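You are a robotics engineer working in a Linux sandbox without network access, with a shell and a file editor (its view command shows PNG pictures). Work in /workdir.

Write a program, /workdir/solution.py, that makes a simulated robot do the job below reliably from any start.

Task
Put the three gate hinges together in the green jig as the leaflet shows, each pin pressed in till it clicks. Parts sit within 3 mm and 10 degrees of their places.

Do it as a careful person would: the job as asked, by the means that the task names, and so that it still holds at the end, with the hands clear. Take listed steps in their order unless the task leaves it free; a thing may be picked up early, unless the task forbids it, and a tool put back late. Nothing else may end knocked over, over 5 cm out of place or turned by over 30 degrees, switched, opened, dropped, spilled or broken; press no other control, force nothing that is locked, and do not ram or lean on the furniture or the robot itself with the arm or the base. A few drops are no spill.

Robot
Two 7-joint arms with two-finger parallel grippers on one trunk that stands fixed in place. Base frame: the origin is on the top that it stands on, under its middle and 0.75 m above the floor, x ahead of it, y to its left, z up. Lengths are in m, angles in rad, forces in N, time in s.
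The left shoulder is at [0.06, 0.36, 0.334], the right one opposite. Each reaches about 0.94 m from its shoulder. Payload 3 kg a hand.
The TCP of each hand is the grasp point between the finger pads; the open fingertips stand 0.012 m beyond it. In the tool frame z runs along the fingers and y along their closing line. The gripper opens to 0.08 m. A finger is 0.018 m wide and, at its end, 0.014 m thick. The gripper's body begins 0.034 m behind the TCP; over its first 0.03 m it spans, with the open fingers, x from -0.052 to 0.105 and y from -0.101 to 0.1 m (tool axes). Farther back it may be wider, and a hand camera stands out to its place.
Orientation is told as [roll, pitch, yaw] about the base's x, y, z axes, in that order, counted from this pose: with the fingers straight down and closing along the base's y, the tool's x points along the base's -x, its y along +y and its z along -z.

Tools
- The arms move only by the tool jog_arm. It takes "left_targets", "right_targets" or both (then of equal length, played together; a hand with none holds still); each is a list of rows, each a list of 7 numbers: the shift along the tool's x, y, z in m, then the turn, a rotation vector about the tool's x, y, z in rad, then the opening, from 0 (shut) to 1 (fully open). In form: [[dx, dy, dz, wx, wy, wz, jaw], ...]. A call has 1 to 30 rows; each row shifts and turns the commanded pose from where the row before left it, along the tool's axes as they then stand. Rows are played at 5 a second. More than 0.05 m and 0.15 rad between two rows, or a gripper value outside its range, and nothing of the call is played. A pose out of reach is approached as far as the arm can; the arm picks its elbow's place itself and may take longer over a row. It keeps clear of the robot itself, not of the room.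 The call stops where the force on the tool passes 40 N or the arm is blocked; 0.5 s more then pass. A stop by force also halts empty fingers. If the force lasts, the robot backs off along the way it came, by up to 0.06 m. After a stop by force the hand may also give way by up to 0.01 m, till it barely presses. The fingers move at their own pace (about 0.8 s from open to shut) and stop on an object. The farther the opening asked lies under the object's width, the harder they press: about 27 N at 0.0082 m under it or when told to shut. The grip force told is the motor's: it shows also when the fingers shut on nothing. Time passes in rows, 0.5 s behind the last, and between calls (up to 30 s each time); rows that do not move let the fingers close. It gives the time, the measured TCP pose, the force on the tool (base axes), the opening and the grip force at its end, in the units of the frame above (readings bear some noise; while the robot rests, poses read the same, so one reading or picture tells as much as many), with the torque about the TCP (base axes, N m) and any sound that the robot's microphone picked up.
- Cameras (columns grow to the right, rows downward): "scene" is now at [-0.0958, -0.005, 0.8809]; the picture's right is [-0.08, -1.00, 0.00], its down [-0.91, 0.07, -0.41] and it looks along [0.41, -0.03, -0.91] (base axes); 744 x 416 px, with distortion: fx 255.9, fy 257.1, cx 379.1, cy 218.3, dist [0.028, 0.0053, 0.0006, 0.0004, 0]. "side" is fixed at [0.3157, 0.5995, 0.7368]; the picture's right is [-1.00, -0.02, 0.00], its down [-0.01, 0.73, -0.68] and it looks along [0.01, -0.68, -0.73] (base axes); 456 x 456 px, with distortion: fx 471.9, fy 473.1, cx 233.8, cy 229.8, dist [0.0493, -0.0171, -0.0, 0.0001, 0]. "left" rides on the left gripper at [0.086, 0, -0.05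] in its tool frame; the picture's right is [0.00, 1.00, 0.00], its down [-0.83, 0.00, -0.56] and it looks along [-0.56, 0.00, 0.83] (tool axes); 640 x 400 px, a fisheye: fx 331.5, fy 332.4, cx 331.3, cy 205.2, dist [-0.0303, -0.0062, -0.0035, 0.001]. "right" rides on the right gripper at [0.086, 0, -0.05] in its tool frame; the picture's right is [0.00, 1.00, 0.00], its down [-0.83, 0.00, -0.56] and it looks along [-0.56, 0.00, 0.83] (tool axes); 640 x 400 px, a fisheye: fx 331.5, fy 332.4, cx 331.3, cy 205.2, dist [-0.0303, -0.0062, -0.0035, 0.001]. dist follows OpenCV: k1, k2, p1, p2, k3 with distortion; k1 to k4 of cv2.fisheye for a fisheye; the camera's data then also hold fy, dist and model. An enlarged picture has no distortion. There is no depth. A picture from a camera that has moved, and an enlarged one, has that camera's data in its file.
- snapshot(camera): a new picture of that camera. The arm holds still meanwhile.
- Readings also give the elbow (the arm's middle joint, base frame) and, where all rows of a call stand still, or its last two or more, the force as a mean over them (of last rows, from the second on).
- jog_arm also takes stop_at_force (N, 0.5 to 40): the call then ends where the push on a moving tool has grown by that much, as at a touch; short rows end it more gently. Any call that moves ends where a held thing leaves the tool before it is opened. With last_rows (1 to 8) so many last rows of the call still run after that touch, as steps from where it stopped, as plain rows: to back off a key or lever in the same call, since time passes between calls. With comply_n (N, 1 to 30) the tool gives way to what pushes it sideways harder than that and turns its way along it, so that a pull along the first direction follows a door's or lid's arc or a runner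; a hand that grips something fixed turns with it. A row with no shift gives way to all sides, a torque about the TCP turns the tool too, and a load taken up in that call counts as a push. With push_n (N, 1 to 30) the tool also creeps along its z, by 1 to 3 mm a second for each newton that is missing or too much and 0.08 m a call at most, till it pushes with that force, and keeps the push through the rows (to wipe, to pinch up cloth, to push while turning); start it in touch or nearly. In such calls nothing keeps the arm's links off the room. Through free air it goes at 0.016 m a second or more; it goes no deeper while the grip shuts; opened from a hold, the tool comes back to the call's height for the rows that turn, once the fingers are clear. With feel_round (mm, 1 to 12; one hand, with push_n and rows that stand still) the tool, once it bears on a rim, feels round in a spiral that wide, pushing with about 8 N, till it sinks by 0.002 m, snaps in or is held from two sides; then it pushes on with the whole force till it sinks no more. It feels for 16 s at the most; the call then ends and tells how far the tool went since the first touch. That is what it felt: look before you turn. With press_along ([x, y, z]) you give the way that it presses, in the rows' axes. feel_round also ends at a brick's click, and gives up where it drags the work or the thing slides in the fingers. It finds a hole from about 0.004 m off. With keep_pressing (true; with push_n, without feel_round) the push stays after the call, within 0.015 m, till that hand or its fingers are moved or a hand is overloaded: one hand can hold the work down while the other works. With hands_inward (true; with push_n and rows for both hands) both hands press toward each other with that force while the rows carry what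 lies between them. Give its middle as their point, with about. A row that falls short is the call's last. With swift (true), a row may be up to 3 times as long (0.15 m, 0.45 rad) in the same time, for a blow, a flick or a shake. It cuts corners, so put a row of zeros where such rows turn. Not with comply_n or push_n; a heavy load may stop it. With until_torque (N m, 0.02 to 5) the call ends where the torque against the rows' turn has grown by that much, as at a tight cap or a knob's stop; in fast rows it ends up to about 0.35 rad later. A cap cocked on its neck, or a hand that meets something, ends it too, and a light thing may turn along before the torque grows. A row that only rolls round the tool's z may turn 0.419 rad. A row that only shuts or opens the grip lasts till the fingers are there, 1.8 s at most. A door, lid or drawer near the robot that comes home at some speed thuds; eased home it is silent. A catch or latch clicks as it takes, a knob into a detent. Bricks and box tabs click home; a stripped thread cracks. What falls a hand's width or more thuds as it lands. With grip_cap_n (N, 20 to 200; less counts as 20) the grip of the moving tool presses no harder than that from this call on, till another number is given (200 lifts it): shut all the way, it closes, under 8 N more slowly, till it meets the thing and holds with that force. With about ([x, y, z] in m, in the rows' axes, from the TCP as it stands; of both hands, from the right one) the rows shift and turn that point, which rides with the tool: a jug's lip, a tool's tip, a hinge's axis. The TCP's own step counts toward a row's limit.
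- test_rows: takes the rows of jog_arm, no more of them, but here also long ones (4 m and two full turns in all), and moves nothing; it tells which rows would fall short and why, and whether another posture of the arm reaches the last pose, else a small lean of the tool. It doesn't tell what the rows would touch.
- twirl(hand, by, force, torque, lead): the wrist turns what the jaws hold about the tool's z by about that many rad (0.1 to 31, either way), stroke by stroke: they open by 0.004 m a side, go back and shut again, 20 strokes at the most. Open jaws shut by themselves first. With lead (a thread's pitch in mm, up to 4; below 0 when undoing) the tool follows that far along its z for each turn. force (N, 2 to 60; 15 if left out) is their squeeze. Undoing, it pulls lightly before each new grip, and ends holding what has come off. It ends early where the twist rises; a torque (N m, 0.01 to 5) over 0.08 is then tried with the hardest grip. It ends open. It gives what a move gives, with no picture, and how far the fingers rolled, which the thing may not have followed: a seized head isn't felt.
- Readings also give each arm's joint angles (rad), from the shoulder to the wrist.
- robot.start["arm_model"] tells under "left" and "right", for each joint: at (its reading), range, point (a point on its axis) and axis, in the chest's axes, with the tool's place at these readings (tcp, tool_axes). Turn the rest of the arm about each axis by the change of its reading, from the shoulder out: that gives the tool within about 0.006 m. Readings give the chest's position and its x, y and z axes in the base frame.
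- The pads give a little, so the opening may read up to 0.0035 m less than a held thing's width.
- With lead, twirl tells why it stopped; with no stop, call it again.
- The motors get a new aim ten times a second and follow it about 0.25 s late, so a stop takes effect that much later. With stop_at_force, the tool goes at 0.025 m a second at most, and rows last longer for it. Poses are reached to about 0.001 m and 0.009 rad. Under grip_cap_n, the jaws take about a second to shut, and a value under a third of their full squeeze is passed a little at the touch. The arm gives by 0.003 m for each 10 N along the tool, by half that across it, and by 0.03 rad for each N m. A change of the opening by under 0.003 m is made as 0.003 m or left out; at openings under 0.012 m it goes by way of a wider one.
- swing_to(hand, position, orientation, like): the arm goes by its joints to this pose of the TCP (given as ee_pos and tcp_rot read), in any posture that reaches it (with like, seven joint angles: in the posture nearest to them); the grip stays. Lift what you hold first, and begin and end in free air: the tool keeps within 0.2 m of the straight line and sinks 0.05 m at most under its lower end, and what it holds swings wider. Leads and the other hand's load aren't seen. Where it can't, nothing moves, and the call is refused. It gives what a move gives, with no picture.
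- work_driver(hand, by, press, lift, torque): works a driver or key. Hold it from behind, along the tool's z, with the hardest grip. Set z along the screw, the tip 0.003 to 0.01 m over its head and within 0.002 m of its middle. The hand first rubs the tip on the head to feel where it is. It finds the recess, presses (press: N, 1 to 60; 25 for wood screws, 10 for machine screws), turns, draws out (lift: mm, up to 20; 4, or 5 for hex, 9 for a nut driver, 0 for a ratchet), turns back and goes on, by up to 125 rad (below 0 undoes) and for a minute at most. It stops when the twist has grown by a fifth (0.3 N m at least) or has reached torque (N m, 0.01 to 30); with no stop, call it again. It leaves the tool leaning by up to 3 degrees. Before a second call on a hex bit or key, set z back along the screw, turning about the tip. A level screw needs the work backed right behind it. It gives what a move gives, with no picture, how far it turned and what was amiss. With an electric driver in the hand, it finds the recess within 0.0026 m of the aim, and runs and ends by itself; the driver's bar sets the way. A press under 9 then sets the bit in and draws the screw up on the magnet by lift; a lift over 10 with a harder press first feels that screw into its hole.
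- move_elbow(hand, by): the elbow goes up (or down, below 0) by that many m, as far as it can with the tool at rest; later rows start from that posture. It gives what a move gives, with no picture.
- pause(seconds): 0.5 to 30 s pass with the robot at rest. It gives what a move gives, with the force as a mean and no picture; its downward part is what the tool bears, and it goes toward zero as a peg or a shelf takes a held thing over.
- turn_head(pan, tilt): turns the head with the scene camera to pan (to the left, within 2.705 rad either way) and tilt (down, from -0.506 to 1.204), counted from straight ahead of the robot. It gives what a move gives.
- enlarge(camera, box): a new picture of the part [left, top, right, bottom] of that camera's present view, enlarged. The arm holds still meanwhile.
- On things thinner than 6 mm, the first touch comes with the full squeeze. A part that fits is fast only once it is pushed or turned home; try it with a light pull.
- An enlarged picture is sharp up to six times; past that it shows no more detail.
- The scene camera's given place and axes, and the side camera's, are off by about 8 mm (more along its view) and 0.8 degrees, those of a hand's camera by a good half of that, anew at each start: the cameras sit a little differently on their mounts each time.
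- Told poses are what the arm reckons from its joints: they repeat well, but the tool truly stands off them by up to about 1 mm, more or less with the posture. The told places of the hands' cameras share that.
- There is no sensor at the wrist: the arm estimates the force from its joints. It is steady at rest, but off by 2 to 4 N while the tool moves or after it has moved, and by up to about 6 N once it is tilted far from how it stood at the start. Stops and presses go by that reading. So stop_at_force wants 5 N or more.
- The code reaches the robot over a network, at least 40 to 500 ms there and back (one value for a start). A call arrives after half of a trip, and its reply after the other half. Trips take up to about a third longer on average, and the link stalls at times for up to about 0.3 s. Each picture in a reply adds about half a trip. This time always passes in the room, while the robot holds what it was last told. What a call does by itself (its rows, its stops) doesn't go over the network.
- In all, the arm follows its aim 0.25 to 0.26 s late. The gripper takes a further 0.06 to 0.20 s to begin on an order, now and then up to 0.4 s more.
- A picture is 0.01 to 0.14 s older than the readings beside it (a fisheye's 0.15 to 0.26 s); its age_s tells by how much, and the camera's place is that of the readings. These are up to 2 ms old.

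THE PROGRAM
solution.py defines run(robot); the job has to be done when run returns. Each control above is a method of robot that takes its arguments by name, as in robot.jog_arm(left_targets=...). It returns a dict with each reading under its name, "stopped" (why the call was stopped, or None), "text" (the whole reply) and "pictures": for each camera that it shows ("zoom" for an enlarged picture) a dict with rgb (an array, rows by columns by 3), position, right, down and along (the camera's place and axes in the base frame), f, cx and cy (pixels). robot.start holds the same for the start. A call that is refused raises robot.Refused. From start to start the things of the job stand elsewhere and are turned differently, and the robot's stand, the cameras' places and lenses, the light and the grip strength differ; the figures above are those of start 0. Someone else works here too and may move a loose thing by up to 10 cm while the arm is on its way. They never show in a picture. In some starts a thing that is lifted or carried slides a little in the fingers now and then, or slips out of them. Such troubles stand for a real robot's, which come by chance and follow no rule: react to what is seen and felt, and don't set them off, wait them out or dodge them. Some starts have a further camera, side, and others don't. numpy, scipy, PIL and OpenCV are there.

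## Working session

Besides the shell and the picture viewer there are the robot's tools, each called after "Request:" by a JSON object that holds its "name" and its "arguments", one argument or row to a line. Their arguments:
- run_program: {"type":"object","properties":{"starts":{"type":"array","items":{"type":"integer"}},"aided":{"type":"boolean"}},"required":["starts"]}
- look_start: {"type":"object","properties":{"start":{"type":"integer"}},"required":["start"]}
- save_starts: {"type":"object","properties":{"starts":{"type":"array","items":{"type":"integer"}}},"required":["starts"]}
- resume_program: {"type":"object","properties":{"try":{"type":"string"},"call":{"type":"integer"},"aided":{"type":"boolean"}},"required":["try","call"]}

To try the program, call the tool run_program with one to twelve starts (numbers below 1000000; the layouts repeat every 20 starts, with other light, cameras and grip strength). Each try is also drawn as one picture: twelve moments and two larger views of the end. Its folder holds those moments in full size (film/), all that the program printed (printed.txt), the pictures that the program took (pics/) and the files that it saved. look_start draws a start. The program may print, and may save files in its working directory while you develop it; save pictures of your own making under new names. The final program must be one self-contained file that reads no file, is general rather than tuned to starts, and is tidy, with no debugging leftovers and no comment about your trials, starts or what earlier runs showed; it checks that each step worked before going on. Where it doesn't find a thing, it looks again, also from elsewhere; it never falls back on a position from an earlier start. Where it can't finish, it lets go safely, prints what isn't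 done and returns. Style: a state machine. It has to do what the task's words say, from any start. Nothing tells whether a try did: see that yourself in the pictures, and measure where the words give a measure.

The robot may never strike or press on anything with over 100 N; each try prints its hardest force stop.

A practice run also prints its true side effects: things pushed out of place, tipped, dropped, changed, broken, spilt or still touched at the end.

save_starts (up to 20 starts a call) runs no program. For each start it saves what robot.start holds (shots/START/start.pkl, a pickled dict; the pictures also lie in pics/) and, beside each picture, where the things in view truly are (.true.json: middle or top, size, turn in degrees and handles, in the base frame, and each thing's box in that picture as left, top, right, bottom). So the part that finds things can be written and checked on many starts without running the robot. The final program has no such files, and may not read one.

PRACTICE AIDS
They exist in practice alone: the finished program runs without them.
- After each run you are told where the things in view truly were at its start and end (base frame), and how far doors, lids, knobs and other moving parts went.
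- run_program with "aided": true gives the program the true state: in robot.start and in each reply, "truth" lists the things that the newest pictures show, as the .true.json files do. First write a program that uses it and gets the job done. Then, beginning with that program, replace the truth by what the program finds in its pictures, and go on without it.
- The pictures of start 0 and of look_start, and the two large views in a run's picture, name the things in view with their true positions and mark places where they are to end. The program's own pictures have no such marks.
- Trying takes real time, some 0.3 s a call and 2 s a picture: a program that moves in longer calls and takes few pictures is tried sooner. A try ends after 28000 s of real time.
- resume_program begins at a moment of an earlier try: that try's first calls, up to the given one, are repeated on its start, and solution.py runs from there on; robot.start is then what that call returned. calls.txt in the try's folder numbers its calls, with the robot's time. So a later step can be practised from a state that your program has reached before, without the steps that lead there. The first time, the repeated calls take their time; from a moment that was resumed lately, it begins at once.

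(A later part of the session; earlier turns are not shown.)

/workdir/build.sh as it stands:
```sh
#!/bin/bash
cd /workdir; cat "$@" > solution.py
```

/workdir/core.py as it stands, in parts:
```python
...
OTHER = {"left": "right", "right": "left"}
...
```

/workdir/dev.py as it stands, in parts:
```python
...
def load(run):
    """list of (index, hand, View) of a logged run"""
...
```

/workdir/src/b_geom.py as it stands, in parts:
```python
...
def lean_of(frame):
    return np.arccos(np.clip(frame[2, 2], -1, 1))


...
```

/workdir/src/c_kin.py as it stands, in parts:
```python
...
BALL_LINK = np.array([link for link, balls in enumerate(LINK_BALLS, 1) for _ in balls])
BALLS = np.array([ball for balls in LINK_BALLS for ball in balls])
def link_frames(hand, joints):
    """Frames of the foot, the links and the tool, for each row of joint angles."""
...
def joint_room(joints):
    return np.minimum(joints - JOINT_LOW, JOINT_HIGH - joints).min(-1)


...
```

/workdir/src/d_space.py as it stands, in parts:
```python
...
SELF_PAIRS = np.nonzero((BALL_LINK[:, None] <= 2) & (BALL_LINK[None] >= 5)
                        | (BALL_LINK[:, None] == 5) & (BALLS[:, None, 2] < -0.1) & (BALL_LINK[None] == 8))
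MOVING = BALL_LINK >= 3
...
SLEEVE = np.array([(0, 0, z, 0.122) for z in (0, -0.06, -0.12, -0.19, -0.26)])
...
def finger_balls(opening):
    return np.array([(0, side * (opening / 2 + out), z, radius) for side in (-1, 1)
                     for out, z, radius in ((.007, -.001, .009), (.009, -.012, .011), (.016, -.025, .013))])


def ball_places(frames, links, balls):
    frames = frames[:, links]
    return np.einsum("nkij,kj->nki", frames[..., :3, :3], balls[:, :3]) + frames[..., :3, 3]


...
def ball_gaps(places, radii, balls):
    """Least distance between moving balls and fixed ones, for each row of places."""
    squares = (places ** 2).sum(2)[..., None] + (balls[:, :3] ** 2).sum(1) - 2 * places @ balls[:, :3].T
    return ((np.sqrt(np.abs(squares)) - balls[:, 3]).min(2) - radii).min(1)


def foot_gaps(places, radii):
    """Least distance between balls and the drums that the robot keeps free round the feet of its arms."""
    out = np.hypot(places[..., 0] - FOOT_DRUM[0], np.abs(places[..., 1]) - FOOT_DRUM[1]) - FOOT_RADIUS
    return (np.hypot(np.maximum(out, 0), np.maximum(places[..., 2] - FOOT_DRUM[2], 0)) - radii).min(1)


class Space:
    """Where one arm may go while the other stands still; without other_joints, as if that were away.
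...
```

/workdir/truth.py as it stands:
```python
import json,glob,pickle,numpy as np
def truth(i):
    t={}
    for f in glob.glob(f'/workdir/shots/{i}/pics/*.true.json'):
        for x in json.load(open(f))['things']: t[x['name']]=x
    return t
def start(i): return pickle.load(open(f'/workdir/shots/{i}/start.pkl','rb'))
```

```bash
cd /workdir && cat > dev.sh <<'E'
#!/bin/bash
cd /workdir; ./build.sh src/[a-k]_*.py harness2.py "$@" harness.py && python3 -c "import solution"
E
chmod +x dev.sh && ./dev.sh && python3 -m pyflakes solution.py 2>&1 | head
```

```text
python3.13: No module named pyflakes
```

Request:
{"name": "run_program", "arguments": {
  "starts": [40,46,55,59],
  "aided": true
}}

```text
start 40: the program ran to its end; ended at 512 s after 377 calls; force stops 0; side effects: none; picture: runs/018_start40/film.png
truly, at the start (base frame, m): hinge jig middle [0.299, -0.034, 0.014], turned -21.0 degrees; small lower leaf middle [0.23, 0.148, 0.032], turned -95.0 degrees; small nylon washer middle [0.211, -0.421, 0.023], turned -101.0 degrees; small upper leaf middle [0.374, 0.277, 0.039], turned -95.0 degrees; medium lower leaf middle [0.245, 0.287, 0.036], turned -95.0 degrees; medium nylon washer middle [0.234, -0.303, 0.023], turned -101.0 degrees; medium upper leaf middle [0.365, 0.207, 0.043], turned -95.0 degrees; large lower leaf middle [0.243, 0.217, 0.039], turned -95.0 degrees; large nylon washer middle [0.223, -0.362, 0.023], turned -101.0 degrees; large upper leaf middle [0.356, 0.138, 0.048], turned -95.0 degrees; small hinge pin middle [0.301, -0.377, 0.037], turned -11.0 degrees; medium hinge pin middle [0.29, -0.436, 0.037], turned -11.0 degrees; large hinge pin middle [0.313, -0.318, 0.037], turned -11.0 degrees;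 hinge leaflet middle [0.58, -0.191, 0.133], turned -92.0 degrees; hinge leaf board middle [0.3, 0.212, 0.006], turned -95.0 degrees
truly, at the end (base frame, m): hinge jig middle [0.299, -0.034, 0.014], turned -21.0 degrees; small lower leaf middle [0.222, 0.002, 0.033], turned -21.0 degrees; small nylon washer middle [0.214, -0.018, 0.057], turned 169.0 degrees; small upper leaf middle [0.207, -0.039, 0.086], turned -21.0 degrees; medium lower leaf middle [0.303, -0.025, 0.037], turned -22.0 degrees; medium nylon washer middle [0.294, -0.047, 0.064], turned -73.0 degrees; medium upper leaf middle [0.285, -0.071, 0.098], turned -21.0 degrees; large lower leaf middle [0.384, -0.052, 0.04], turned -21.0 degrees; large nylon washer middle [0.374, -0.078, 0.07], turned -130.0 degrees; large upper leaf middle [0.363, -0.104, 0.109], turned -21.0 degrees; small hinge pin middle [0.214, -0.018, 0.058], turned -2.0 degrees; medium hinge pin middle [0.294, -0.048, 0.065], turned 17.0 degrees; large hinge pin middle [0.374, -0.078, 0.072], turned -2.0 degrees

start 46: the program ran to its end; ended at 701 s after 381 calls; force stops 0; side effects: none; picture: runs/018_start46/film.png
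truly, at the start (base frame, m): hinge jig middle [0.205, -0.073, 0.014], turned -20.0 degrees; small lower leaf middle [0.14, 0.11, 0.032], turned -95.0 degrees; small nylon washer middle [0.18, -0.437, 0.023], turned -94.0 degrees; small upper leaf middle [0.284, 0.239, 0.039], turned -95.0 degrees; medium lower leaf middle [0.155, 0.249, 0.036], turned -95.0 degrees; medium nylon washer middle [0.187, -0.318, 0.023], turned -94.0 degrees; medium upper leaf middle [0.275, 0.169, 0.043], turned -95.0 degrees; large lower leaf middle [0.153, 0.179, 0.039], turned -95.0 degrees; large nylon washer middle [0.184, -0.377, 0.023], turned -94.0 degrees; large upper leaf middle [0.266, 0.1, 0.048], turned -95.0 degrees; small hinge pin middle [0.264, -0.382, 0.037], turned -4.0 degrees; medium hinge pin middle [0.26, -0.442, 0.037], turned -4.0 degrees; large hinge pin middle [0.267, -0.322, 0.037], turned -4.0 degrees; hinge leaflet middle [0.473, -0.101, 0.133], turned -91.0 degrees; hinge leaf board middle [0.21, 0.175, 0.006], turned -95.0 degrees
truly, at the end (base frame, m): hinge jig middle [0.205, -0.073, 0.014], turned -20.0 degrees; small lower leaf middle [0.127, -0.039, 0.033], turned -20.0 degrees; small nylon washer middle [0.12, -0.058, 0.057], turned -84.0 degrees; small upper leaf middle [0.113, -0.079, 0.087], turned -20.0 degrees; medium lower leaf middle [0.209, -0.064, 0.037], turned -20.0 degrees; medium nylon washer middle [0.201, -0.087, 0.064], turned -20.0 degrees; medium upper leaf middle [0.193, -0.111, 0.098], turned -19.0 degrees; large lower leaf middle [0.29, -0.09, 0.04], turned -18.0 degrees; large nylon washer middle [0.184, -0.377, 0.023], turned -94.0 degrees; large upper leaf middle [0.266, 0.1, 0.048], turned -95.0 degrees; small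 hinge pin middle [0.12, -0.059, 0.058], turned -34.0 degrees; medium hinge pin middle [0.201, -0.087, 0.065], turned -114.0 degrees; large hinge pin middle [0.281, -0.116, 0.072], turned 7.0 degrees

start 55: the program ran to its end; ended at 809 s after 466 calls; force stops 0; side effects: none; picture: runs/018_start55/film.png
truly, at the start (base frame, m): hinge jig middle [0.226, -0.048, 0.014], turned 28.0 degrees; small lower leaf middle [0.201, 0.18, 0.032], turned -90.0 degrees; small nylon washer middle [0.206, -0.349, 0.023], turned -112.0 degrees; small upper leaf middle [0.335, 0.32, 0.039], turned -90.0 degrees; medium lower leaf middle [0.205, 0.32, 0.036], turned -90.0 degrees; medium nylon washer middle [0.25, -0.238, 0.023], turned -112.0 degrees; medium upper leaf middle [0.331, 0.25, 0.043], turned -90.0 degrees; large lower leaf middle [0.208, 0.25, 0.039], turned -90.0 degrees; large nylon washer middle [0.228, -0.294, 0.023], turned -112.0 degrees; large upper leaf middle [0.327, 0.18, 0.048], turned -90.0 degrees; small hinge pin middle [0.302, -0.324, 0.037], turned -22.0 degrees; medium hinge pin middle [0.28, -0.379, 0.037], turned -22.0 degrees; large hinge pin middle [0.325, -0.268, 0.037], turned -22.0 degrees; hinge leaflet middle [0.524, -0.055, 0.133], turned -86.0 degrees; hinge leaf board middle [0.265, 0.25, 0.006], turned -90.0 degrees; hinge pin board middle [0.265, -0.309, 0.014], turned -112.0 degrees
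truly, at the end (base frame, m): hinge jig middle [0.226, -0.048, 0.014], turned 28.0 degrees; small lower leaf middle [0.148, -0.082, 0.033], turned 27.0 degrees; small nylon washer middle [0.157, -0.101, 0.057], turned -117.0 degrees; small upper leaf middle [0.168, -0.12, 0.087], turned 28.0 degrees; medium lower leaf middle [0.222, -0.039, 0.037], turned 28.0 degrees; medium nylon washer middle [0.233, -0.061, 0.064], turned -115.0 degrees; medium upper leaf middle [0.246, -0.083, 0.098], turned 29.0 degrees; large lower leaf middle [0.296, 0.003, 0.04], turned 28.0 degrees; large nylon washer middle [0.309, -0.021, 0.071], turned -73.0 degrees; large upper leaf middle [0.322, -0.047, 0.109], turned 28.0 degrees; small hinge pin middle [0.158, -0.101, 0.058], turned -26.0 degrees; medium hinge pin middle [0.233, -0.061, 0.065], turned -5.0 degrees; large hinge pin middle [0.309, -0.021, 0.072], turned -4.0 degrees

start 59: the program ran to its end; ended at 652 s after 491 calls; force stops 0; side effects: none; picture: runs/018_start59/film.png
truly, at the start (base frame, m): hinge jig middle [0.245, -0.075, 0.014], turned -90.0 degrees; small lower leaf middle [0.186, 0.113, 0.032], turned -88.0 degrees; small nylon washer middle [0.186, -0.399, 0.023], turned -100.0 degrees; small upper leaf middle [0.315, 0.256, 0.039], turned -88.0 degrees; medium lower leaf middle [0.186, 0.253, 0.036], turned -88.0 degrees; medium nylon washer middle [0.205, -0.281, 0.023], turned -100.0 degrees; medium upper leaf middle [0.314, 0.186, 0.043], turned -88.0 degrees; large lower leaf middle [0.191, 0.183, 0.039], turned -88.0 degrees; large nylon washer middle [0.196, -0.34, 0.023], turned -100.0 degrees; large upper leaf middle [0.312, 0.116, 0.048], turned -88.0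 degrees; small hinge pin middle [0.274, -0.353, 0.037], turned -10.0 degrees; medium hinge pin middle [0.264, -0.412, 0.037], turned -10.0 degrees; large hinge pin middle [0.284, -0.294, 0.037], turned -10.0 degrees; hinge leaflet middle [0.522, -0.111, 0.133], turned -85.0 degrees; hinge pin board middle [0.235, -0.346, 0.014], turned -100.0 degrees; hinge leaf board middle [0.248, 0.185, 0.006], turned -88.0 degrees
truly, at the end (base frame, m): hinge jig middle [0.245, -0.075, 0.014], turned -90.0 degrees; small lower leaf middle [0.251, 0.01, 0.033], turned -90.0 degrees; small nylon washer middle [0.186, -0.399, 0.023], turned -100.0 degrees; small upper leaf middle [0.315, 0.256, 0.039], turned -88.0 degrees; medium lower leaf middle [0.255, -0.075, 0.037], turned -90.0 degrees; medium nylon washer middle [0.23, -0.075, 0.064], turned 179.0 degrees; medium upper leaf middle [0.205, -0.075, 0.098], turned -90.0 degrees; large lower leaf middle [0.258, -0.16, 0.04], turned -90.0 degrees; large nylon washer middle [0.23, -0.16, 0.071], turned -121.0 degrees; large upper leaf middle [0.202, -0.159, 0.109], turned -90.0 degrees; small hinge pin middle [0.23, 0.01, 0.058], turned 11.0 degrees; medium hinge pin middle [0.23, -0.075, 0.065], turned 11.0 degrees; large hinge pin middle [0.23, -0.16, 0.072], turned -10.0 degrees
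```

```bash
cd /workdir && cat > brief.sh <<'E'
#!/bin/bash
# compact story of a run: troubles, refusals, grips
for d in "$@"; do echo; echo "== $d"; grep -vE "^  \[|^-- (grasp|carry|insert|release|check|survey|calibrate|find_parts|park)|^# (see_|found|mount|calibrate|find_jig|<|miss.*True|check|listcomp)|^ *$|^real" $d/printed.txt | sed -e 's/===== //' -e 's/ \[[-0-9. ]*\] -\?[0-9]*$//' -e 's/# grip (.\(.\)[a-z]*., \([0-9]*\)) cost [0-9.]* slack /\1\2 s/' -e 's/ leaf//' | tr '\n' ';' | cut -c1-${W:-1500}; echo; done
E
./brief.sh runs/018*; grep -h "# found" runs/018_start46/printed.txt runs/018_start59/printed.txt | cut -c8-
```

```text
== runs/018_start40
small lower;r0 s18;medium lower;r0 s19;large lower;r0 s24;small pin;l0 s20;medium pin;l1 s18;large pin;l0 s31;small washer;r1 s18;medium washer;l1 s15;large washer;l3 s15;small upper;l3 s23;medium upper;l3 s15;large upper;l0 s62;All three hinges are together.;


== runs/018_start46
small lower;l4 s20;medium lower;r32 s13;large lower;r3 s15;small pin;l0 s15;medium pin;l3 s15;large pin;l0 s16;small washer;r5 s11;medium washer;l7 s15;large washer;l6 s-2;approach: the left arm has no free way;-- back_off;large washer;r6 s0;approach: swing_to was refused: it found no way there; nothing moved;-- back_off;large washer;approach: no grip on the large washer is in reach;-- back_off;small upper;r14 s39;medium upper;r3 s15;Not in place: large washer, large upper;


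== runs/018_start55
small lower;r0 s18;medium lower;r30 s15;large lower;r7 s18;small pin;l0 s21;medium pin;l0 s16;large pin;l0 s54;small washer;l3 s12;medium washer;l0 s22;large washer;l0 s12;small upper;l3 s23;approach: swing_to was refused: it found no way there; nothing moved;-- back_off;small upper;l4 s21;approach: swing_to was refused: it found no way there; nothing moved;-- back_off;small upper;l10 s13;medium upper;r4 s15;large upper;l0 s25;All three hinges are together.;


== runs/018_start59
small lower;r0 s18;medium lower;r26 s12;large lower;r1 s28;small pin;l0 s16;medium pin;l1 s16;large pin;l0 s19;small washer;r5 s-0;approach: swing_to was refused: it found no way there; nothing moved;-- back_off;small washer;r6 s-1;approach: the right arm has no free way;-- back_off;small washer;approach: no grip on the small washer is in reach;-- back_off;medium washer;l3 s17;large washer;l5 s4;# miss [0.3 -0.4 45.7 | -0.2 0.1 0.0] False;grasp: the fingers do not get round the large washer;-- back_off;large washer;l3 s-1;approach: swing_to was refused: it found no way there; nothing moved;-- back_off;large washer;r5 s4;approach: swing_to was refused: it found no way there; nothing moved;-- back_off;large washer;r3 s1;approach: swing_to was refused: it found no way there; nothing moved;-- back_off;large washer;l6 s-2;medium upper;r4 s15;large upper;l0 s27;Not in place: small washer, small upper;

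 small lower leaf 0.55 [0.1197 0.1104 0.0111] -5 [0.55 0.42 0.21 0.2 ]
 medium lower leaf 0.61 [0.131  0.2499 0.0109] -5 [0.61 0.45 0.23 0.2 ]
 large lower leaf 0.55 [0.1251 0.1801 0.0109] -5 [0.55 0.46 0.21 0.2 ]
 small pin 0.56 [ 0.264  -0.3825  0.011 ] -0 [0.56 0.2  0.2  0.19]
 medium pin 0.55 [ 0.2602 -0.4424  0.011 ] -0 [0.55 0.31 0.29 0.22]
 large pin 0.53 [ 0.2681 -0.3228  0.011 ] -0 [0.53 0.29 0.24 0.21]
 small washer 0.52 [ 0.1804 -0.4373  0.0199] 0 [0.52 0.25 0.2  0.19]
 medium washer 0.46 [ 0.1883 -0.3175  0.0199] 0 [0.46 0.22 0.22 0.22]
 large washer 0.49 [ 0.1843 -0.3773  0.02  ] 0 [0.49 0.25 0.2  0.2 ]
 small upper leaf 0.54 [0.3056 0.2356 0.0109] 175 [0.54 0.47 0.22 0.19]
 medium upper leaf 0.60 [0.2999 0.1659 0.011 ] 175 [0.6  0.49 0.27 0.22]
 large upper leaf 0.55 [0.2941 0.096  0.011 ] 175 [0.55 0.5  0.25 0.2 ]
 small lower leaf 0.46 [0.1647 0.1135 0.0109] 1 [0.46 0.42 0.18 0.18]
 medium lower leaf 0.54 [0.1608 0.2531 0.0109] 2 [0.54 0.41 0.21 0.2 ]
 large lower leaf 0.50 [0.1628 0.1831 0.011 ] 1 [0.5  0.38 0.17 0.17]
 small pin 0.59 [ 0.2742 -0.3529  0.011 ] 0 [0.59 0.23 0.22 0.2 ]
 medium pin 0.60 [ 0.2643 -0.412   0.011 ] 0 [0.6  0.29 0.24 0.24]
 large pin 0.61 [ 0.2841 -0.2939  0.011 ] -0 [0.61 0.31 0.27 0.18]
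 small washer 0.54 [ 0.1855 -0.3988  0.02  ] -0 [0.54 0.21 0.19 0.18]
 medium washer 0.55 [ 0.2052 -0.2806  0.02  ] -0 [0.55 0.23 0.2  0.2 ]
 large washer 0.52 [ 0.1954 -0.3397  0.02  ] 0 [0.52 0.26 0.25 0.24]
 small upper leaf 0.52 [0.3359 0.2575 0.0109] -179 [0.52 0.39 0.2  0.2 ]
 medium upper leaf 0.64 [0.3378 0.1876 0.0109] -179 [0.64 0.45 0.24 0.21]
 large upper leaf 0.45 [0.3393 0.118  0.011 ] -179 [0.45 0.43 0.19 0.15]
```

```bash
cd /workdir && cat > t32.py <<'E'
from dev import *
rows=[]
for f in sorted(glob.glob('runs/01[2-9]*/log.pkl')+glob.glob('runs/02*/log.pkl')):
    L=pickle.load(open(f,'rb')); last=L[0][2]
    for i,(n,k,r) in enumerate(L):
        if n=='swing_to' and 'like' in k:
            h=k['hand']; rows.append(dict(run=f[5:-8],i=i,h=h,q0=np.array(last[h+'_joint angles']),q1=np.array(k['like']),o=np.array(last[OTHER[h]+'_joint angles']),w=last[h+'_gripper_width'],refused=r.get('refused'),got=r.get(h+'_joint angles')))
        if 'left_ee_pos' in r: last=r
pickle.dump(rows,open('swings.pkl','wb')); print(len(rows),sum(bool(r['refused']) for r in rows))
E
python3 t32.py; cat > t33.py <<'E'
from dev import *
rows=pickle.load(open('swings.pkl','rb'))
def terms(h,q,o,w):
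    sp=Space(h,o,[],finger_balls(w)); fr=link_frames(h,q); P=ball_places(fr,BALL_LINK,BALLS); r=BALLS[:,3]; a,b=SELF_PAIRS
    d=np.linalg.norm(P[:,a]-P[:,b],axis=2)-r[a]-r[b]; k=d.min(0).argmin()
    return 'own %.0f(%d-%d) feet %.0f arms %.0f slv %.0f j %.2f'%(d.min()*1e3,BALL_LINK[a[k]],BALL_LINK[b[k]],foot_gaps(P[:,MOVING],r[MOVING]).min()*1e3,ball_gaps(P[:,MOVING],r[MOVING],sp.other).min()*1e3,ball_gaps(ball_places(fr,[5]*5,SLEEVE),SLEEVE[:,3],sp.other).min()*1e3,joint_room(np.atleast_2d(q)).min())
seen=[]
for r in rows:
    if r['refused'] and np.abs(r['q1']-r['q0']).max()<.3 and r['run']>'015' and not any(np.abs(r['q1']-s).max()<.25 for s in seen):
        seen.append(r['q1']); T=link_frames(r['h'],r['q1'])[0,8]
        print(r['run'][:3]+r['run'][9:],r['h'][0],np.round(r['q1'],2),T[:3,3],'lean %.0f'%np.degrees(np.pi-lean_of(T)),terms(r['h'],r['q1'],r['o'],r['w']),r['refused'][:22] if 'no way' not in r['refused'] else '')
E
python3 t33.py
```

```text
3600 428
0163 l [-1.38  1.23  1.56  2.91 -1.56  0.99 -1.26] [0.315 0.143 0.139] lean 14 own 72(1-6) feet 163 arms 274 slv 314 j 0.13 
0163 l [-0.97  1.5   1.45  2.92 -1.67  1.48 -1.28] [0.21  0.108 0.095] lean 0 own 70(1-6) feet 130 arms 168 slv 212 j 0.12 
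01734 l [ 0.67  1.3   1.09  1.24 -0.86  1.31 -1.89] [ 0.199 -0.337  0.08 ] lean 16 own 148(5-8) feet 30 arms 35 slv 30 j 0.43 
01734 l [ 0.74  0.95  0.7   1.61 -0.45  0.7  -1.01] [ 0.199 -0.335  0.08 ] lean 16 own 201(5-8) feet 31 arms 24 slv 28 j 0.78 
01734 l [ 0.55  1.15  0.99  1.57 -0.84  0.84 -0.81] [ 0.199 -0.335  0.08 ] lean 16 own 204(5-8) feet 31 arms 24 slv 43 j 0.58 
01734 l [ 0.76  1.09  0.79  1.36 -0.5   1.07 -1.77] [ 0.199 -0.336  0.08 ] lean 16 own 163(5-8) feet 30 arms 27 slv 25 j 0.64 
01734 l [ 0.41  1.47  1.32  1.54 -1.28  1.1  -0.67] [ 0.199 -0.335  0.08 ] lean 16 own 185(5-8) feet 31 arms 24 slv 53 j 0.25 
01735 l [-1.67  1.06  1.48  2.83 -1.29  0.68  0.34] [0.398 0.229 0.143] lean 23 own 98(1-6) feet 174 arms 387 slv 408 j 0.21 
01735 l [ 1.32 -1.15 -1.63  2.9  -1.52  1.15  0.53] [0.356 0.32  0.098] lean 0 own 75(2-6) feet 120 arms 388 slv 405 j 0.13 
01735 l [-1.5   1.32  1.82  2.86 -1.85  1.5   0.78] [0.44  0.249 0.208] lean 34 own 91(1-6) feet 216 arms 369 slv 346 j 0.18 
01735 l [ 1.09 -1.32 -1.29  2.87 -1.66  1.53  0.55] [0.415 0.444 0.199] lean 25 own 89(2-6) feet 204 arms 495 slv 442 j 0.17 
01735 l [ 1.01 -0.43 -1.24  2.94 -1.16  0.57  0.38] [0.373 0.365 0.118] lean 8 own 70(2-6) feet 139 arms 392 slv 406 j 0.10 
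01846 r [-0.3  -0.45  0.3   2.    0.    1.55  0.  ] [ 0.48  -0.346  0.533] lean 8 own 148(5-8) feet 347 arms 158 slv 149 j 1.04 
01846 r [-0.8   0.39  0.86  2.8   2.59 -0.52  0.62] [ 0.192 -0.377  0.078] lean 21 own 49(1-8) feet 27 arms 347 slv 363 j 0.05 
01846 r [-0.53  0.32  0.54  2.77  2.8  -0.48  0.35] [ 0.192 -0.377  0.078] lean 21 own 49(1-8) feet 27 arms 347 slv 384 j 0.06 
01855 l [-2.    0.53  1.43  2.83 -1.22  0.53  0.46] [0.385 0.446 0.09 ] lean 2 own 99(1-6) feet 152 arms 415 slv 477 j 0.21 
01855 l [ 1.04 -0.96 -1.35  2.9  -1.43  1.04  0.45] [0.391 0.395 0.154] lean 12 own 78(2-6) feet 165 arms 458 slv 434 j 0.14 
01855 l [-2.27  1.29  1.56  2.89 -1.57  1.05  1.58] [0.394 0.426 0.141] lean 14 own 76(1-6) feet 177 arms 470 slv 469 j 0.14 
01855 l [-1.91  1.4   1.49  2.84 -1.67  1.36  1.52] [0.395 0.365 0.104] lean 5 own 95(1-6) feet 161 arms 432 slv 441 j 0.20 
01855 l [ 1.29 -0.47 -1.47  2.94 -1.11  0.52  1.39] [0.356 0.319 0.098] lean 0 own 63(2-6) feet 133 arms 379 slv 390 j 0.09 
01859 r [ 0.98  0.46 -1.29  2.89 -2.45 -0.46 -1.26] [ 0.191 -0.397  0.079] lean 16 own 36(1-5) feet 26 arms 68 slv 69 j 0.12 
01859 r [ 0.83  0.35 -1.07  2.85 -2.7  -0.41 -0.94] [ 0.191 -0.397  0.079] lean 16 own 47(1-6) feet 26 arms 68 slv 76 j 0.16 
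01859 r [-0.64  0.39  1.13  2.88  2.36 -0.51  0.75] [ 0.2   -0.337  0.079] lean 16 own 53(1-8) feet 31 arms 294 slv 253 j 0.06 
01859 r [ 0.84  0.34 -1.03  2.87 -2.44 -0.49 -0.63] [ 0.2   -0.341  0.079] lean 16 own 43(1-5) feet 31 arms 299 slv 377 j 0.09 
01859 r [-1.04  0.46  1.25  2.87  2.44 -0.48  1.17] [ 0.2   -0.341  0.079] lean 16 own 47(2-6) feet 31 arms 341 slv 320 j 0.09 
01859 r [-0.37  0.28  0.81  2.84  2.6  -0.45  0.45] [ 0.2   -0.337  0.079] lean 16 own 53(1-8) feet 31 arms 294 slv 278 j 0.13 
01859 r [-0.92  0.35  1.08  2.84  2.66 -0.43  0.91] [ 0.197 -0.34   0.08 ] lean 16 own 50(1-8) feet 28 arms 338 slv 338 j 0.14 
```

```bash
cd /workdir && wc -l src/*.py && cat src/a_head.py src/b_geom.py src/c_kin.py src/d_space.py
```

```text
   16 src/a_head.py
   74 src/b_geom.py
   98 src/c_kin.py
  135 src/d_space.py
  105 src/e_rig.py
   64 src/f_shape.py
  232 src/g_things.py
  191 src/h_sight.py
  137 src/h_sweep.py
  123 src/i_pilot.py
  173 src/j_scout.py
  330 src/k_job.py
 1678 total
"""Assemble three lift-off gate hinges in their jig."""

from collections import namedtuple
from enum import Enum, auto
from itertools import product

import cv2
import numpy as np
from scipy.ndimage import gaussian_filter1d, maximum_filter1d, minimum_filter1d
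from scipy.optimize import least_squares, linear_sum_assignment
from scipy.spatial.transform import Rotation

HANDS = ("left", "right")
OTHER = {"left": "right", "right": "left"}
UP = np.array([0.0, 0.0, 1.0])
MM = 0.001


# ---------------------------------------------------------------- poses

POINTING_DOWN = np.diag([-1.0, 1.0, -1.0])


def unit(v):
    return v / (np.linalg.norm(v, axis=-1, keepdims=True) + 1e-12)


def wrap(angle):
    return (angle + np.pi) % (2 * np.pi) - np.pi


def turn(rotvec):
    return Rotation.from_rotvec(rotvec).as_matrix()


def about_z(angle):
    return turn(np.multiply.outer(angle, UP))


def transposed(m):
    return np.swapaxes(m, -1, -2)


def pose(place=(0, 0, 0), axes=np.eye(3)):
    result = np.eye(4)
    result[:3, :3], result[:3, 3] = axes, place
    return result


def standing(x, y, z, yaw=0.0):
    return pose((x, y, z), about_z(yaw))


def tool_down(place, yaw, pitch=0.0):
    return pose(place, about_z(yaw) @ POINTING_DOWN @ turn((0, pitch, 0)))


def shifted(frame, by):
    return pose(by) @ frame


def inverse(frame):
    return np.linalg.inv(frame)


def apply(frame, points):
    return np.asarray(points) @ frame[:3, :3].T + frame[:3, 3]


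def yaw_of(frame):
    return np.arctan2(frame[1, 0], frame[0, 0])


def lean_of(frame):
    return np.arccos(np.clip(frame[2, 2], -1, 1))


def difference(a, b):
    """Shift and turn that lead from pose a to pose b, in the outer axes."""
    return np.r_[b[:3, 3] - a[:3, 3], Rotation.from_matrix(b[:3, :3] @ a[:3, :3].T).as_rotvec()]


def apart(a, b):
    """The level distance between two frames."""
    return np.linalg.norm(a[:2, 3] - b[:2, 3])


def nudged(frame, step):
    """The pose shifted and turned about its own origin, in the outer axes."""
    return pose(frame[:3, 3] + step[:3], turn(step[3:]) @ frame[:3, :3])


# ---------------------------------------------------------------- arm model

LINK_A = (0, 0, 0, 0.0825, -0.0825, 0, 0.088)
LINK_D = (0.333, 0, 0.316, 0, 0.384, 0, 0)
LINK_TWIST = turn(np.outer((0, -1, 1, 1, -1, 1, 1), (np.pi / 2, 0, 0)))
TOOL_LENGTH = 0.207
ARM_FOOT = {"left": np.array([0.06, 0.36, 0.001]), "right": np.array([0.06, -0.36, 0.001])}
JOINT_SIGN = {"left": np.array([-1, 1, -1, -1, -1, -1, -1]), "right": np.array([1, 1, 1, -1, 1, -1, 1])}
JOINT_ZERO = {"left": np.array([0, 0, 0, 0, 0, np.pi, -np.pi / 4]),
              "right": np.array([0, 0, 0, 0, 0, np.pi, np.pi / 4])}
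JOINT_LOW = np.array([-2.862, -1.727, -2.862, 0.105, -2.862, -0.575, -3.647])
JOINT_HIGH = np.array([2.862, 1.727, 2.862, 3.036, 2.862, 3.124, 2.076])

# Balls (x, y, z, radius) that cover the seven links and the gripper's body.
LINK_BALLS = (
    [(0, -.075, 0, .055), (0, -.03, 0, .058), (0, -.04, -.06, .055), (0, -.015, -.11, .057), (0, 0, -.16, .057)],
    [(0, 0, .03, .058), (0, 0, .075, .055), (0, -.06, .04, .055), (0, -.11, .015, .057), (0, -.16, 0, .057)],
    [(0, 0, -.1, .057), (.02, .01, -.055, .055), (.0825, .06, 0, .053), (.0825, .025, 0, .055)],
    [(0, 0, .025, .055), (0, 0, .06, .053), (-.0825, .1, 0, .056), (-.06, .055, .015, .054)],
    [(0, 0, -.22, .056), (0, .035, -.18, .045), (0, .07, -.13, .036), (0, .085, -.09, .034),
     (0, .09, -.05, .036), (0, .08, 0, .048), (0, .04, 0, .048)],
    [(0, 0, .005, .049), (.045, 0, .005, .047), (.088, .04, 0, .043), (.088, -.01, 0, .045)],
    [(0, 0, .075, .044), (.04, .04, .083, .026), (.058, .058, .083, .022)],
    [(0, y, -.088, .031) for y in (-.074, -.037, 0, .037, .074)]
    + [(0, y, -.058, .024) for y in (-.08, -.053, -.027, 0, .027, .053, .08)]
    + [(0, -.091, -.046, .014), (0, .091, -.046, .014), (-.029, 0, -.058, .024), (.029, 0, -.058, .024)]
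    + [(.096, -.012, -.045, .009), (.096, .012, -.045, .009), (.093, 0, -.064, .02), (.06, 0, -.075, .018)],
)
BALL_LINK = np.array([link for link, balls in enumerate(LINK_BALLS, 1) for _ in balls])
BALLS = np.array([ball for balls in LINK_BALLS for ball in balls])


def link_frames(hand, joints):
    """Frames of the foot, the links and the tool, for each row of joint angles."""
    angles = np.atleast_2d(joints) * JOINT_SIGN[hand] + JOINT_ZERO[hand]
    frames = np.tile(pose(ARM_FOOT[hand]), (len(angles), 9, 1, 1))
    step = np.tile(np.eye(4), (len(angles), 1, 1))
    for i, twist in enumerate(LINK_TWIST):
        step[:, :3, :3] = twist @ about_z(angles[:, i])
        step[:, :3, 3] = twist @ (LINK_A[i], 0, LINK_D[i])
        frames[:, i + 1] = frames[:, i] @ step
    frames[:, 8] = frames[:, 7] @ standing(0, 0, TOOL_LENGTH, np.pi - JOINT_ZERO[hand][6])
    return frames


def postures(hand, tool, count=72):
    """Joint angles that put the tool at a pose, sampled along the last joint."""
    sign, zero = JOINT_SIGN[hand], JOINT_ZERO[hand]
    t7 = np.linspace(JOINT_LOW[6], JOINT_HIGH[6], count) * sign[6] + zero[6]
    axes6 = tool[:3, :3] @ about_z(zero[6] - np.pi) @ transposed(LINK_TWIST[6] @ about_z(t7))
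    wrist = tool[:3, 3] - TOOL_LENGTH * tool[:3, 2] - LINK_A[6] * axes6[:, :, 0]
    back = np.einsum("nji,nj->ni", axes6, ARM_FOOT[hand] + LINK_D[0] * UP - wrist)
    upper, fore = np.hypot(LINK_D[2], LINK_A[3]), np.hypot(LINK_D[4], LINK_A[3])
    cosine = (upper ** 2 + fore ** 2 - (back ** 2).sum(1)) / (2 * upper * fore)
    t4 = (np.arccos(np.clip(cosine, -1, 1)) - np.pi
          - np.arctan2(LINK_A[3], LINK_D[2]) - np.arctan2(LINK_A[3], LINK_D[4]))
    elbow = LINK_TWIST[3] @ about_z(t4)
    shoulder = np.einsum("nji,j->ni", elbow, (-LINK_A[3], 0, -LINK_D[2])) - (LINK_A[4], LINK_D[4], 0)
    sine = back[:, 2] / shoulder[:, 0]
    reached = (np.abs(cosine) < 1) & (np.abs(sine) < 1)
    middle, found = (JOINT_LOW + JOINT_HIGH) / 2, []
    first = np.arcsin(np.clip(sine, -1, 1))
    for t5 in (first, np.pi - first):
        t6 = np.arctan2(shoulder[:, 1], shoulder[:, 0] * np.cos(t5)) - np.arctan2(back[:, 1], back[:, 0])
        axes3 = axes6 @ transposed(elbow @ LINK_TWIST[4] @ about_z(t5) @ LINK_TWIST[5] @ about_z(t6))
        for side in (1, -1):
            t1 = np.arctan2(side * axes3[:, 1, 2], side * axes3[:, 0, 2])
            t2 = side * np.arccos(np.clip(axes3[:, 2, 2], -1, 1))
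            t3 = np.arctan2(side * axes3[:, 2, 1], -side * axes3[:, 2, 0])
            joints = wrap((np.stack([t1, t2, t3, t4, t5, t6, t7], 1) - zero) * sign - middle) + middle
            found.append(joints[reached & (joint_room(joints) > 0)])
    return np.concatenate(found)


def joint_room(joints):
    return np.minimum(joints - JOINT_LOW, JOINT_HIGH - joints).min(-1)


def glide(hand, joints, goals):
    """Postures along straight tool moves (one goal for each row of joints), by least joint motion."""
    joints = np.atleast_2d(joints)
    goals = np.broadcast_to(goals, (len(joints), 4, 4))

    def gap(tools):
        twist = Rotation.from_matrix(goals[:, :3, :3] @ transposed(tools[:, :3, :3])).as_rotvec()
        return np.c_[goals[:, :3, 3] - tools[:, :3, 3], twist]

    steps = 2 + int((np.abs(gap(link_frames(hand, joints)[:, 8])) / ((0.01,) * 3 + (0.1,) * 3)).max())
    track = [joints]
    for left in [*range(steps, 0, -1), 1]:
        frames = link_frames(hand, track[-1])
        axes = frames[:, 1:8, :3, 2] * JOINT_SIGN[hand][:, None]
        rates = np.concatenate([np.cross(axes, frames[:, 8:, :3, 3] - frames[:, 1:8, :3, 3]), axes], 2)
        weights = np.linalg.solve(transposed(rates) @ rates + 1e-6 * np.eye(6), gap(frames[:, 8])[..., None] / left)
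        track.append(track[-1] + (rates @ weights)[..., 0])
    return np.stack(track, 1)


# ---------------------------------------------------------------- free space

SELF_PAIRS = np.nonzero((BALL_LINK[:, None] <= 2) & (BALL_LINK[None] >= 5)
                        | (BALL_LINK[:, None] == 5) & (BALLS[:, None, 2] < -0.1) & (BALL_LINK[None] == 8))
MOVING = BALL_LINK >= 3
GAP_ROBOT, GAP_THINGS, GAP_JOINT = 0.023, 0.004, 0.04

# The robot keeps a wide sleeve round each forearm free of the other arm and of the head's mast.
SLEEVE = np.array([(0, 0, z, 0.122) for z in (0, -0.06, -0.12, -0.19, -0.26)])
FOOT_DRUM, FOOT_RADIUS = (0.052, 0.36, 0.124), 0.087
MAST = np.linspace((0, 0, 0.1, -0.006), (-0.07, 0, 0.6, -0.006), 10)


def block(frame, low, high):
    """An obstacle: a box between two corners in the given frame."""
    low, high = np.array(low, float), np.array(high, float)
    return frame @ pose((low + high) / 2), (high - low) / 2


FIXTURES = [
    block(pose(), (-0.11, -0.024, 0), (0.074, 0.024, 0.097)),
    block(pose(), (-0.05, -0.05, 0), (0.05, 0.05, 0.05)),
    block(pose((0, 0, 0.09), turn((0, -0.14, 0))), (-0.025, -0.025, 0), (0.025, 0.025, 0.9)),
    block(pose((-0.1, 0, 0.9)), (-0.08, -0.1, -0.08), (0.08, 0.1, 0.1)),
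]


def finger_balls(opening):
    return np.array([(0, side * (opening / 2 + out), z, radius) for side in (-1, 1)
                     for out, z, radius in ((.007, -.001, .009), (.009, -.012, .011), (.016, -.025, .013))])


def ball_places(frames, links, balls):
    frames = frames[:, links]
    return np.einsum("nkij,kj->nki", frames[..., :3, :3], balls[:, :3]) + frames[..., :3, 3]


def box_gaps(places, radii, boxes):
    """Least distance between balls and boxes, for each row of places."""
    least = np.full(len(places), np.inf)
    for frame, half in boxes:
        outside = np.abs((places - frame[:3, 3]) @ frame[:3, :3]) - half
        gaps = np.linalg.norm(np.maximum(outside, 0), axis=2) + np.minimum(outside.max(2), 0) - radii
        least = np.minimum(least, gaps.min(1))
    return least


def ball_gaps(places, radii, balls):
    """Least distance between moving balls and fixed ones, for each row of places."""
    squares = (places ** 2).sum(2)[..., None] + (balls[:, :3] ** 2).sum(1) - 2 * places @ balls[:, :3].T
    return ((np.sqrt(np.abs(squares)) - balls[:, 3]).min(2) - radii).min(1)


def foot_gaps(places, radii):
    """Least distance between balls and the drums that the robot keeps free round the feet of its arms."""
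    out = np.hypot(places[..., 0] - FOOT_DRUM[0], np.abs(places[..., 1]) - FOOT_DRUM[1]) - FOOT_RADIUS
    return (np.hypot(np.maximum(out, 0), np.maximum(places[..., 2] - FOOT_DRUM[2], 0)) - radii).min(1)


class Space:
    """Where one arm may go while the other stands still; without other_joints, as if that were away.

    extra are the balls that ride on the tool: its fingers and its load. A bolder arm goes nearer to things."""

    def __init__(self, hand, other_joints, boxes, extra, boldness=3.0):
        self.hand, self.boxes, self.extra, self.boldness = hand, FIXTURES + boxes, extra, boldness
        self.other = MAST
        if other_joints is not None:
            frames = link_frames(OTHER[hand], other_joints)
            links, balls = np.r_[BALL_LINK, [5] * len(SLEEVE), 8], np.r_[BALLS, SLEEVE, [(0, 0, 0, 0.06)]]
            self.other = np.r_[MAST, np.c_[ball_places(frames, links, balls)[0], balls[:, 3]]]

    def slack(self, joints):
        """How much more room than needed each posture leaves (below 0: too little)."""
        joints = np.atleast_2d(joints)
        frames = link_frames(self.hand, joints)
        places, radii = ball_places(frames, BALL_LINK, BALLS), BALLS[:, 3]
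        a, b = SELF_PAIRS
        own = (np.linalg.norm(places[:, a] - places[:, b], axis=2) - radii[a] - radii[b]).min(1)
        feet = foot_gaps(places[:, MOVING], radii[MOVING])
        places = np.concatenate([places[:, MOVING], ball_places(frames, [8] * len(self.extra), self.extra)], 1)
        radii = np.r_[radii[MOVING], self.extra[:, 3]]
        arms = ball_gaps(places, radii, self.other)
        sleeve = ball_gaps(ball_places(frames, [5] * len(SLEEVE), SLEEVE), SLEEVE[:, 3], self.other)
        things = np.minimum(box_gaps(places, radii, self.boxes), (places[..., 2] - radii).min(1))
        return np.min([np.min([own, feet, arms, sleeve], axis=0) - GAP_ROBOT, self.boldness * (things - GAP_THINGS),
                       0.25 * (joint_room(joints) - GAP_JOINT)], axis=0)

    def route(self, start, goal, tries=900):
        """Postures between which the joints may move straight; None where there is no way."""
        ends = np.array([start, goal])
        end_slack = self.slack(ends)
        end_tools = link_frames(self.hand, ends)[:, 8, :3, 3]

        def clear(way):
            away = np.linalg.norm(link_frames(self.hand, way)[:, None, 8, :3, 3] - end_tools, axis=2)
            wanted = np.minimum((end_slack - 0.002 + 0.1 * away).min(1), 0.012)
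            return (self.slack(way) >= wanted).all()

        def straight(a, b):
            way = np.linspace(a, b, 3 + int(np.abs(b - a) @ (12, 12, 12, 12, 6, 6, 4)))
            return clear(way[1::4]) and clear(way)

        def length(way):
            return (np.linalg.norm(np.diff(way, axis=0) * (1, 1, 1, 1, .6, .6, .3), axis=1) + 0.1).sum()

        if straight(start, goal):
            return [goal]
        random, trees, ways = np.random.default_rng(0), ([[start]], [[goal]]), []
        for attempt in range(tries):
            via = start + (goal - start) * random.uniform() + random.normal(size=7) * random.uniform(0.05, 0.25 + attempt / tries)
            if not clear(via[None]):
                continue
            links = []
            for tree in trees:
                nearest = tree[:1] + sorted(tree[1:], key=lambda way: length([way[-1], via]))[:3]
                link = next((way + [via] for way in nearest if straight(way[-1], via)), None)
                if link:
                    tree.append(link)
                    links.append(link)
            if len(links) == 2:
                ways.append(links[0] + links[1][-2::-1])
            if len(ways) >= 8:
                break
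        if not ways:
            return None
        way, i = min(ways, key=length), 1
        while i < len(way) - 1:
            if straight(way[i - 1], way[i + 1]):
                del way[i]
            else:
                i += 1
        return way[1:]
```

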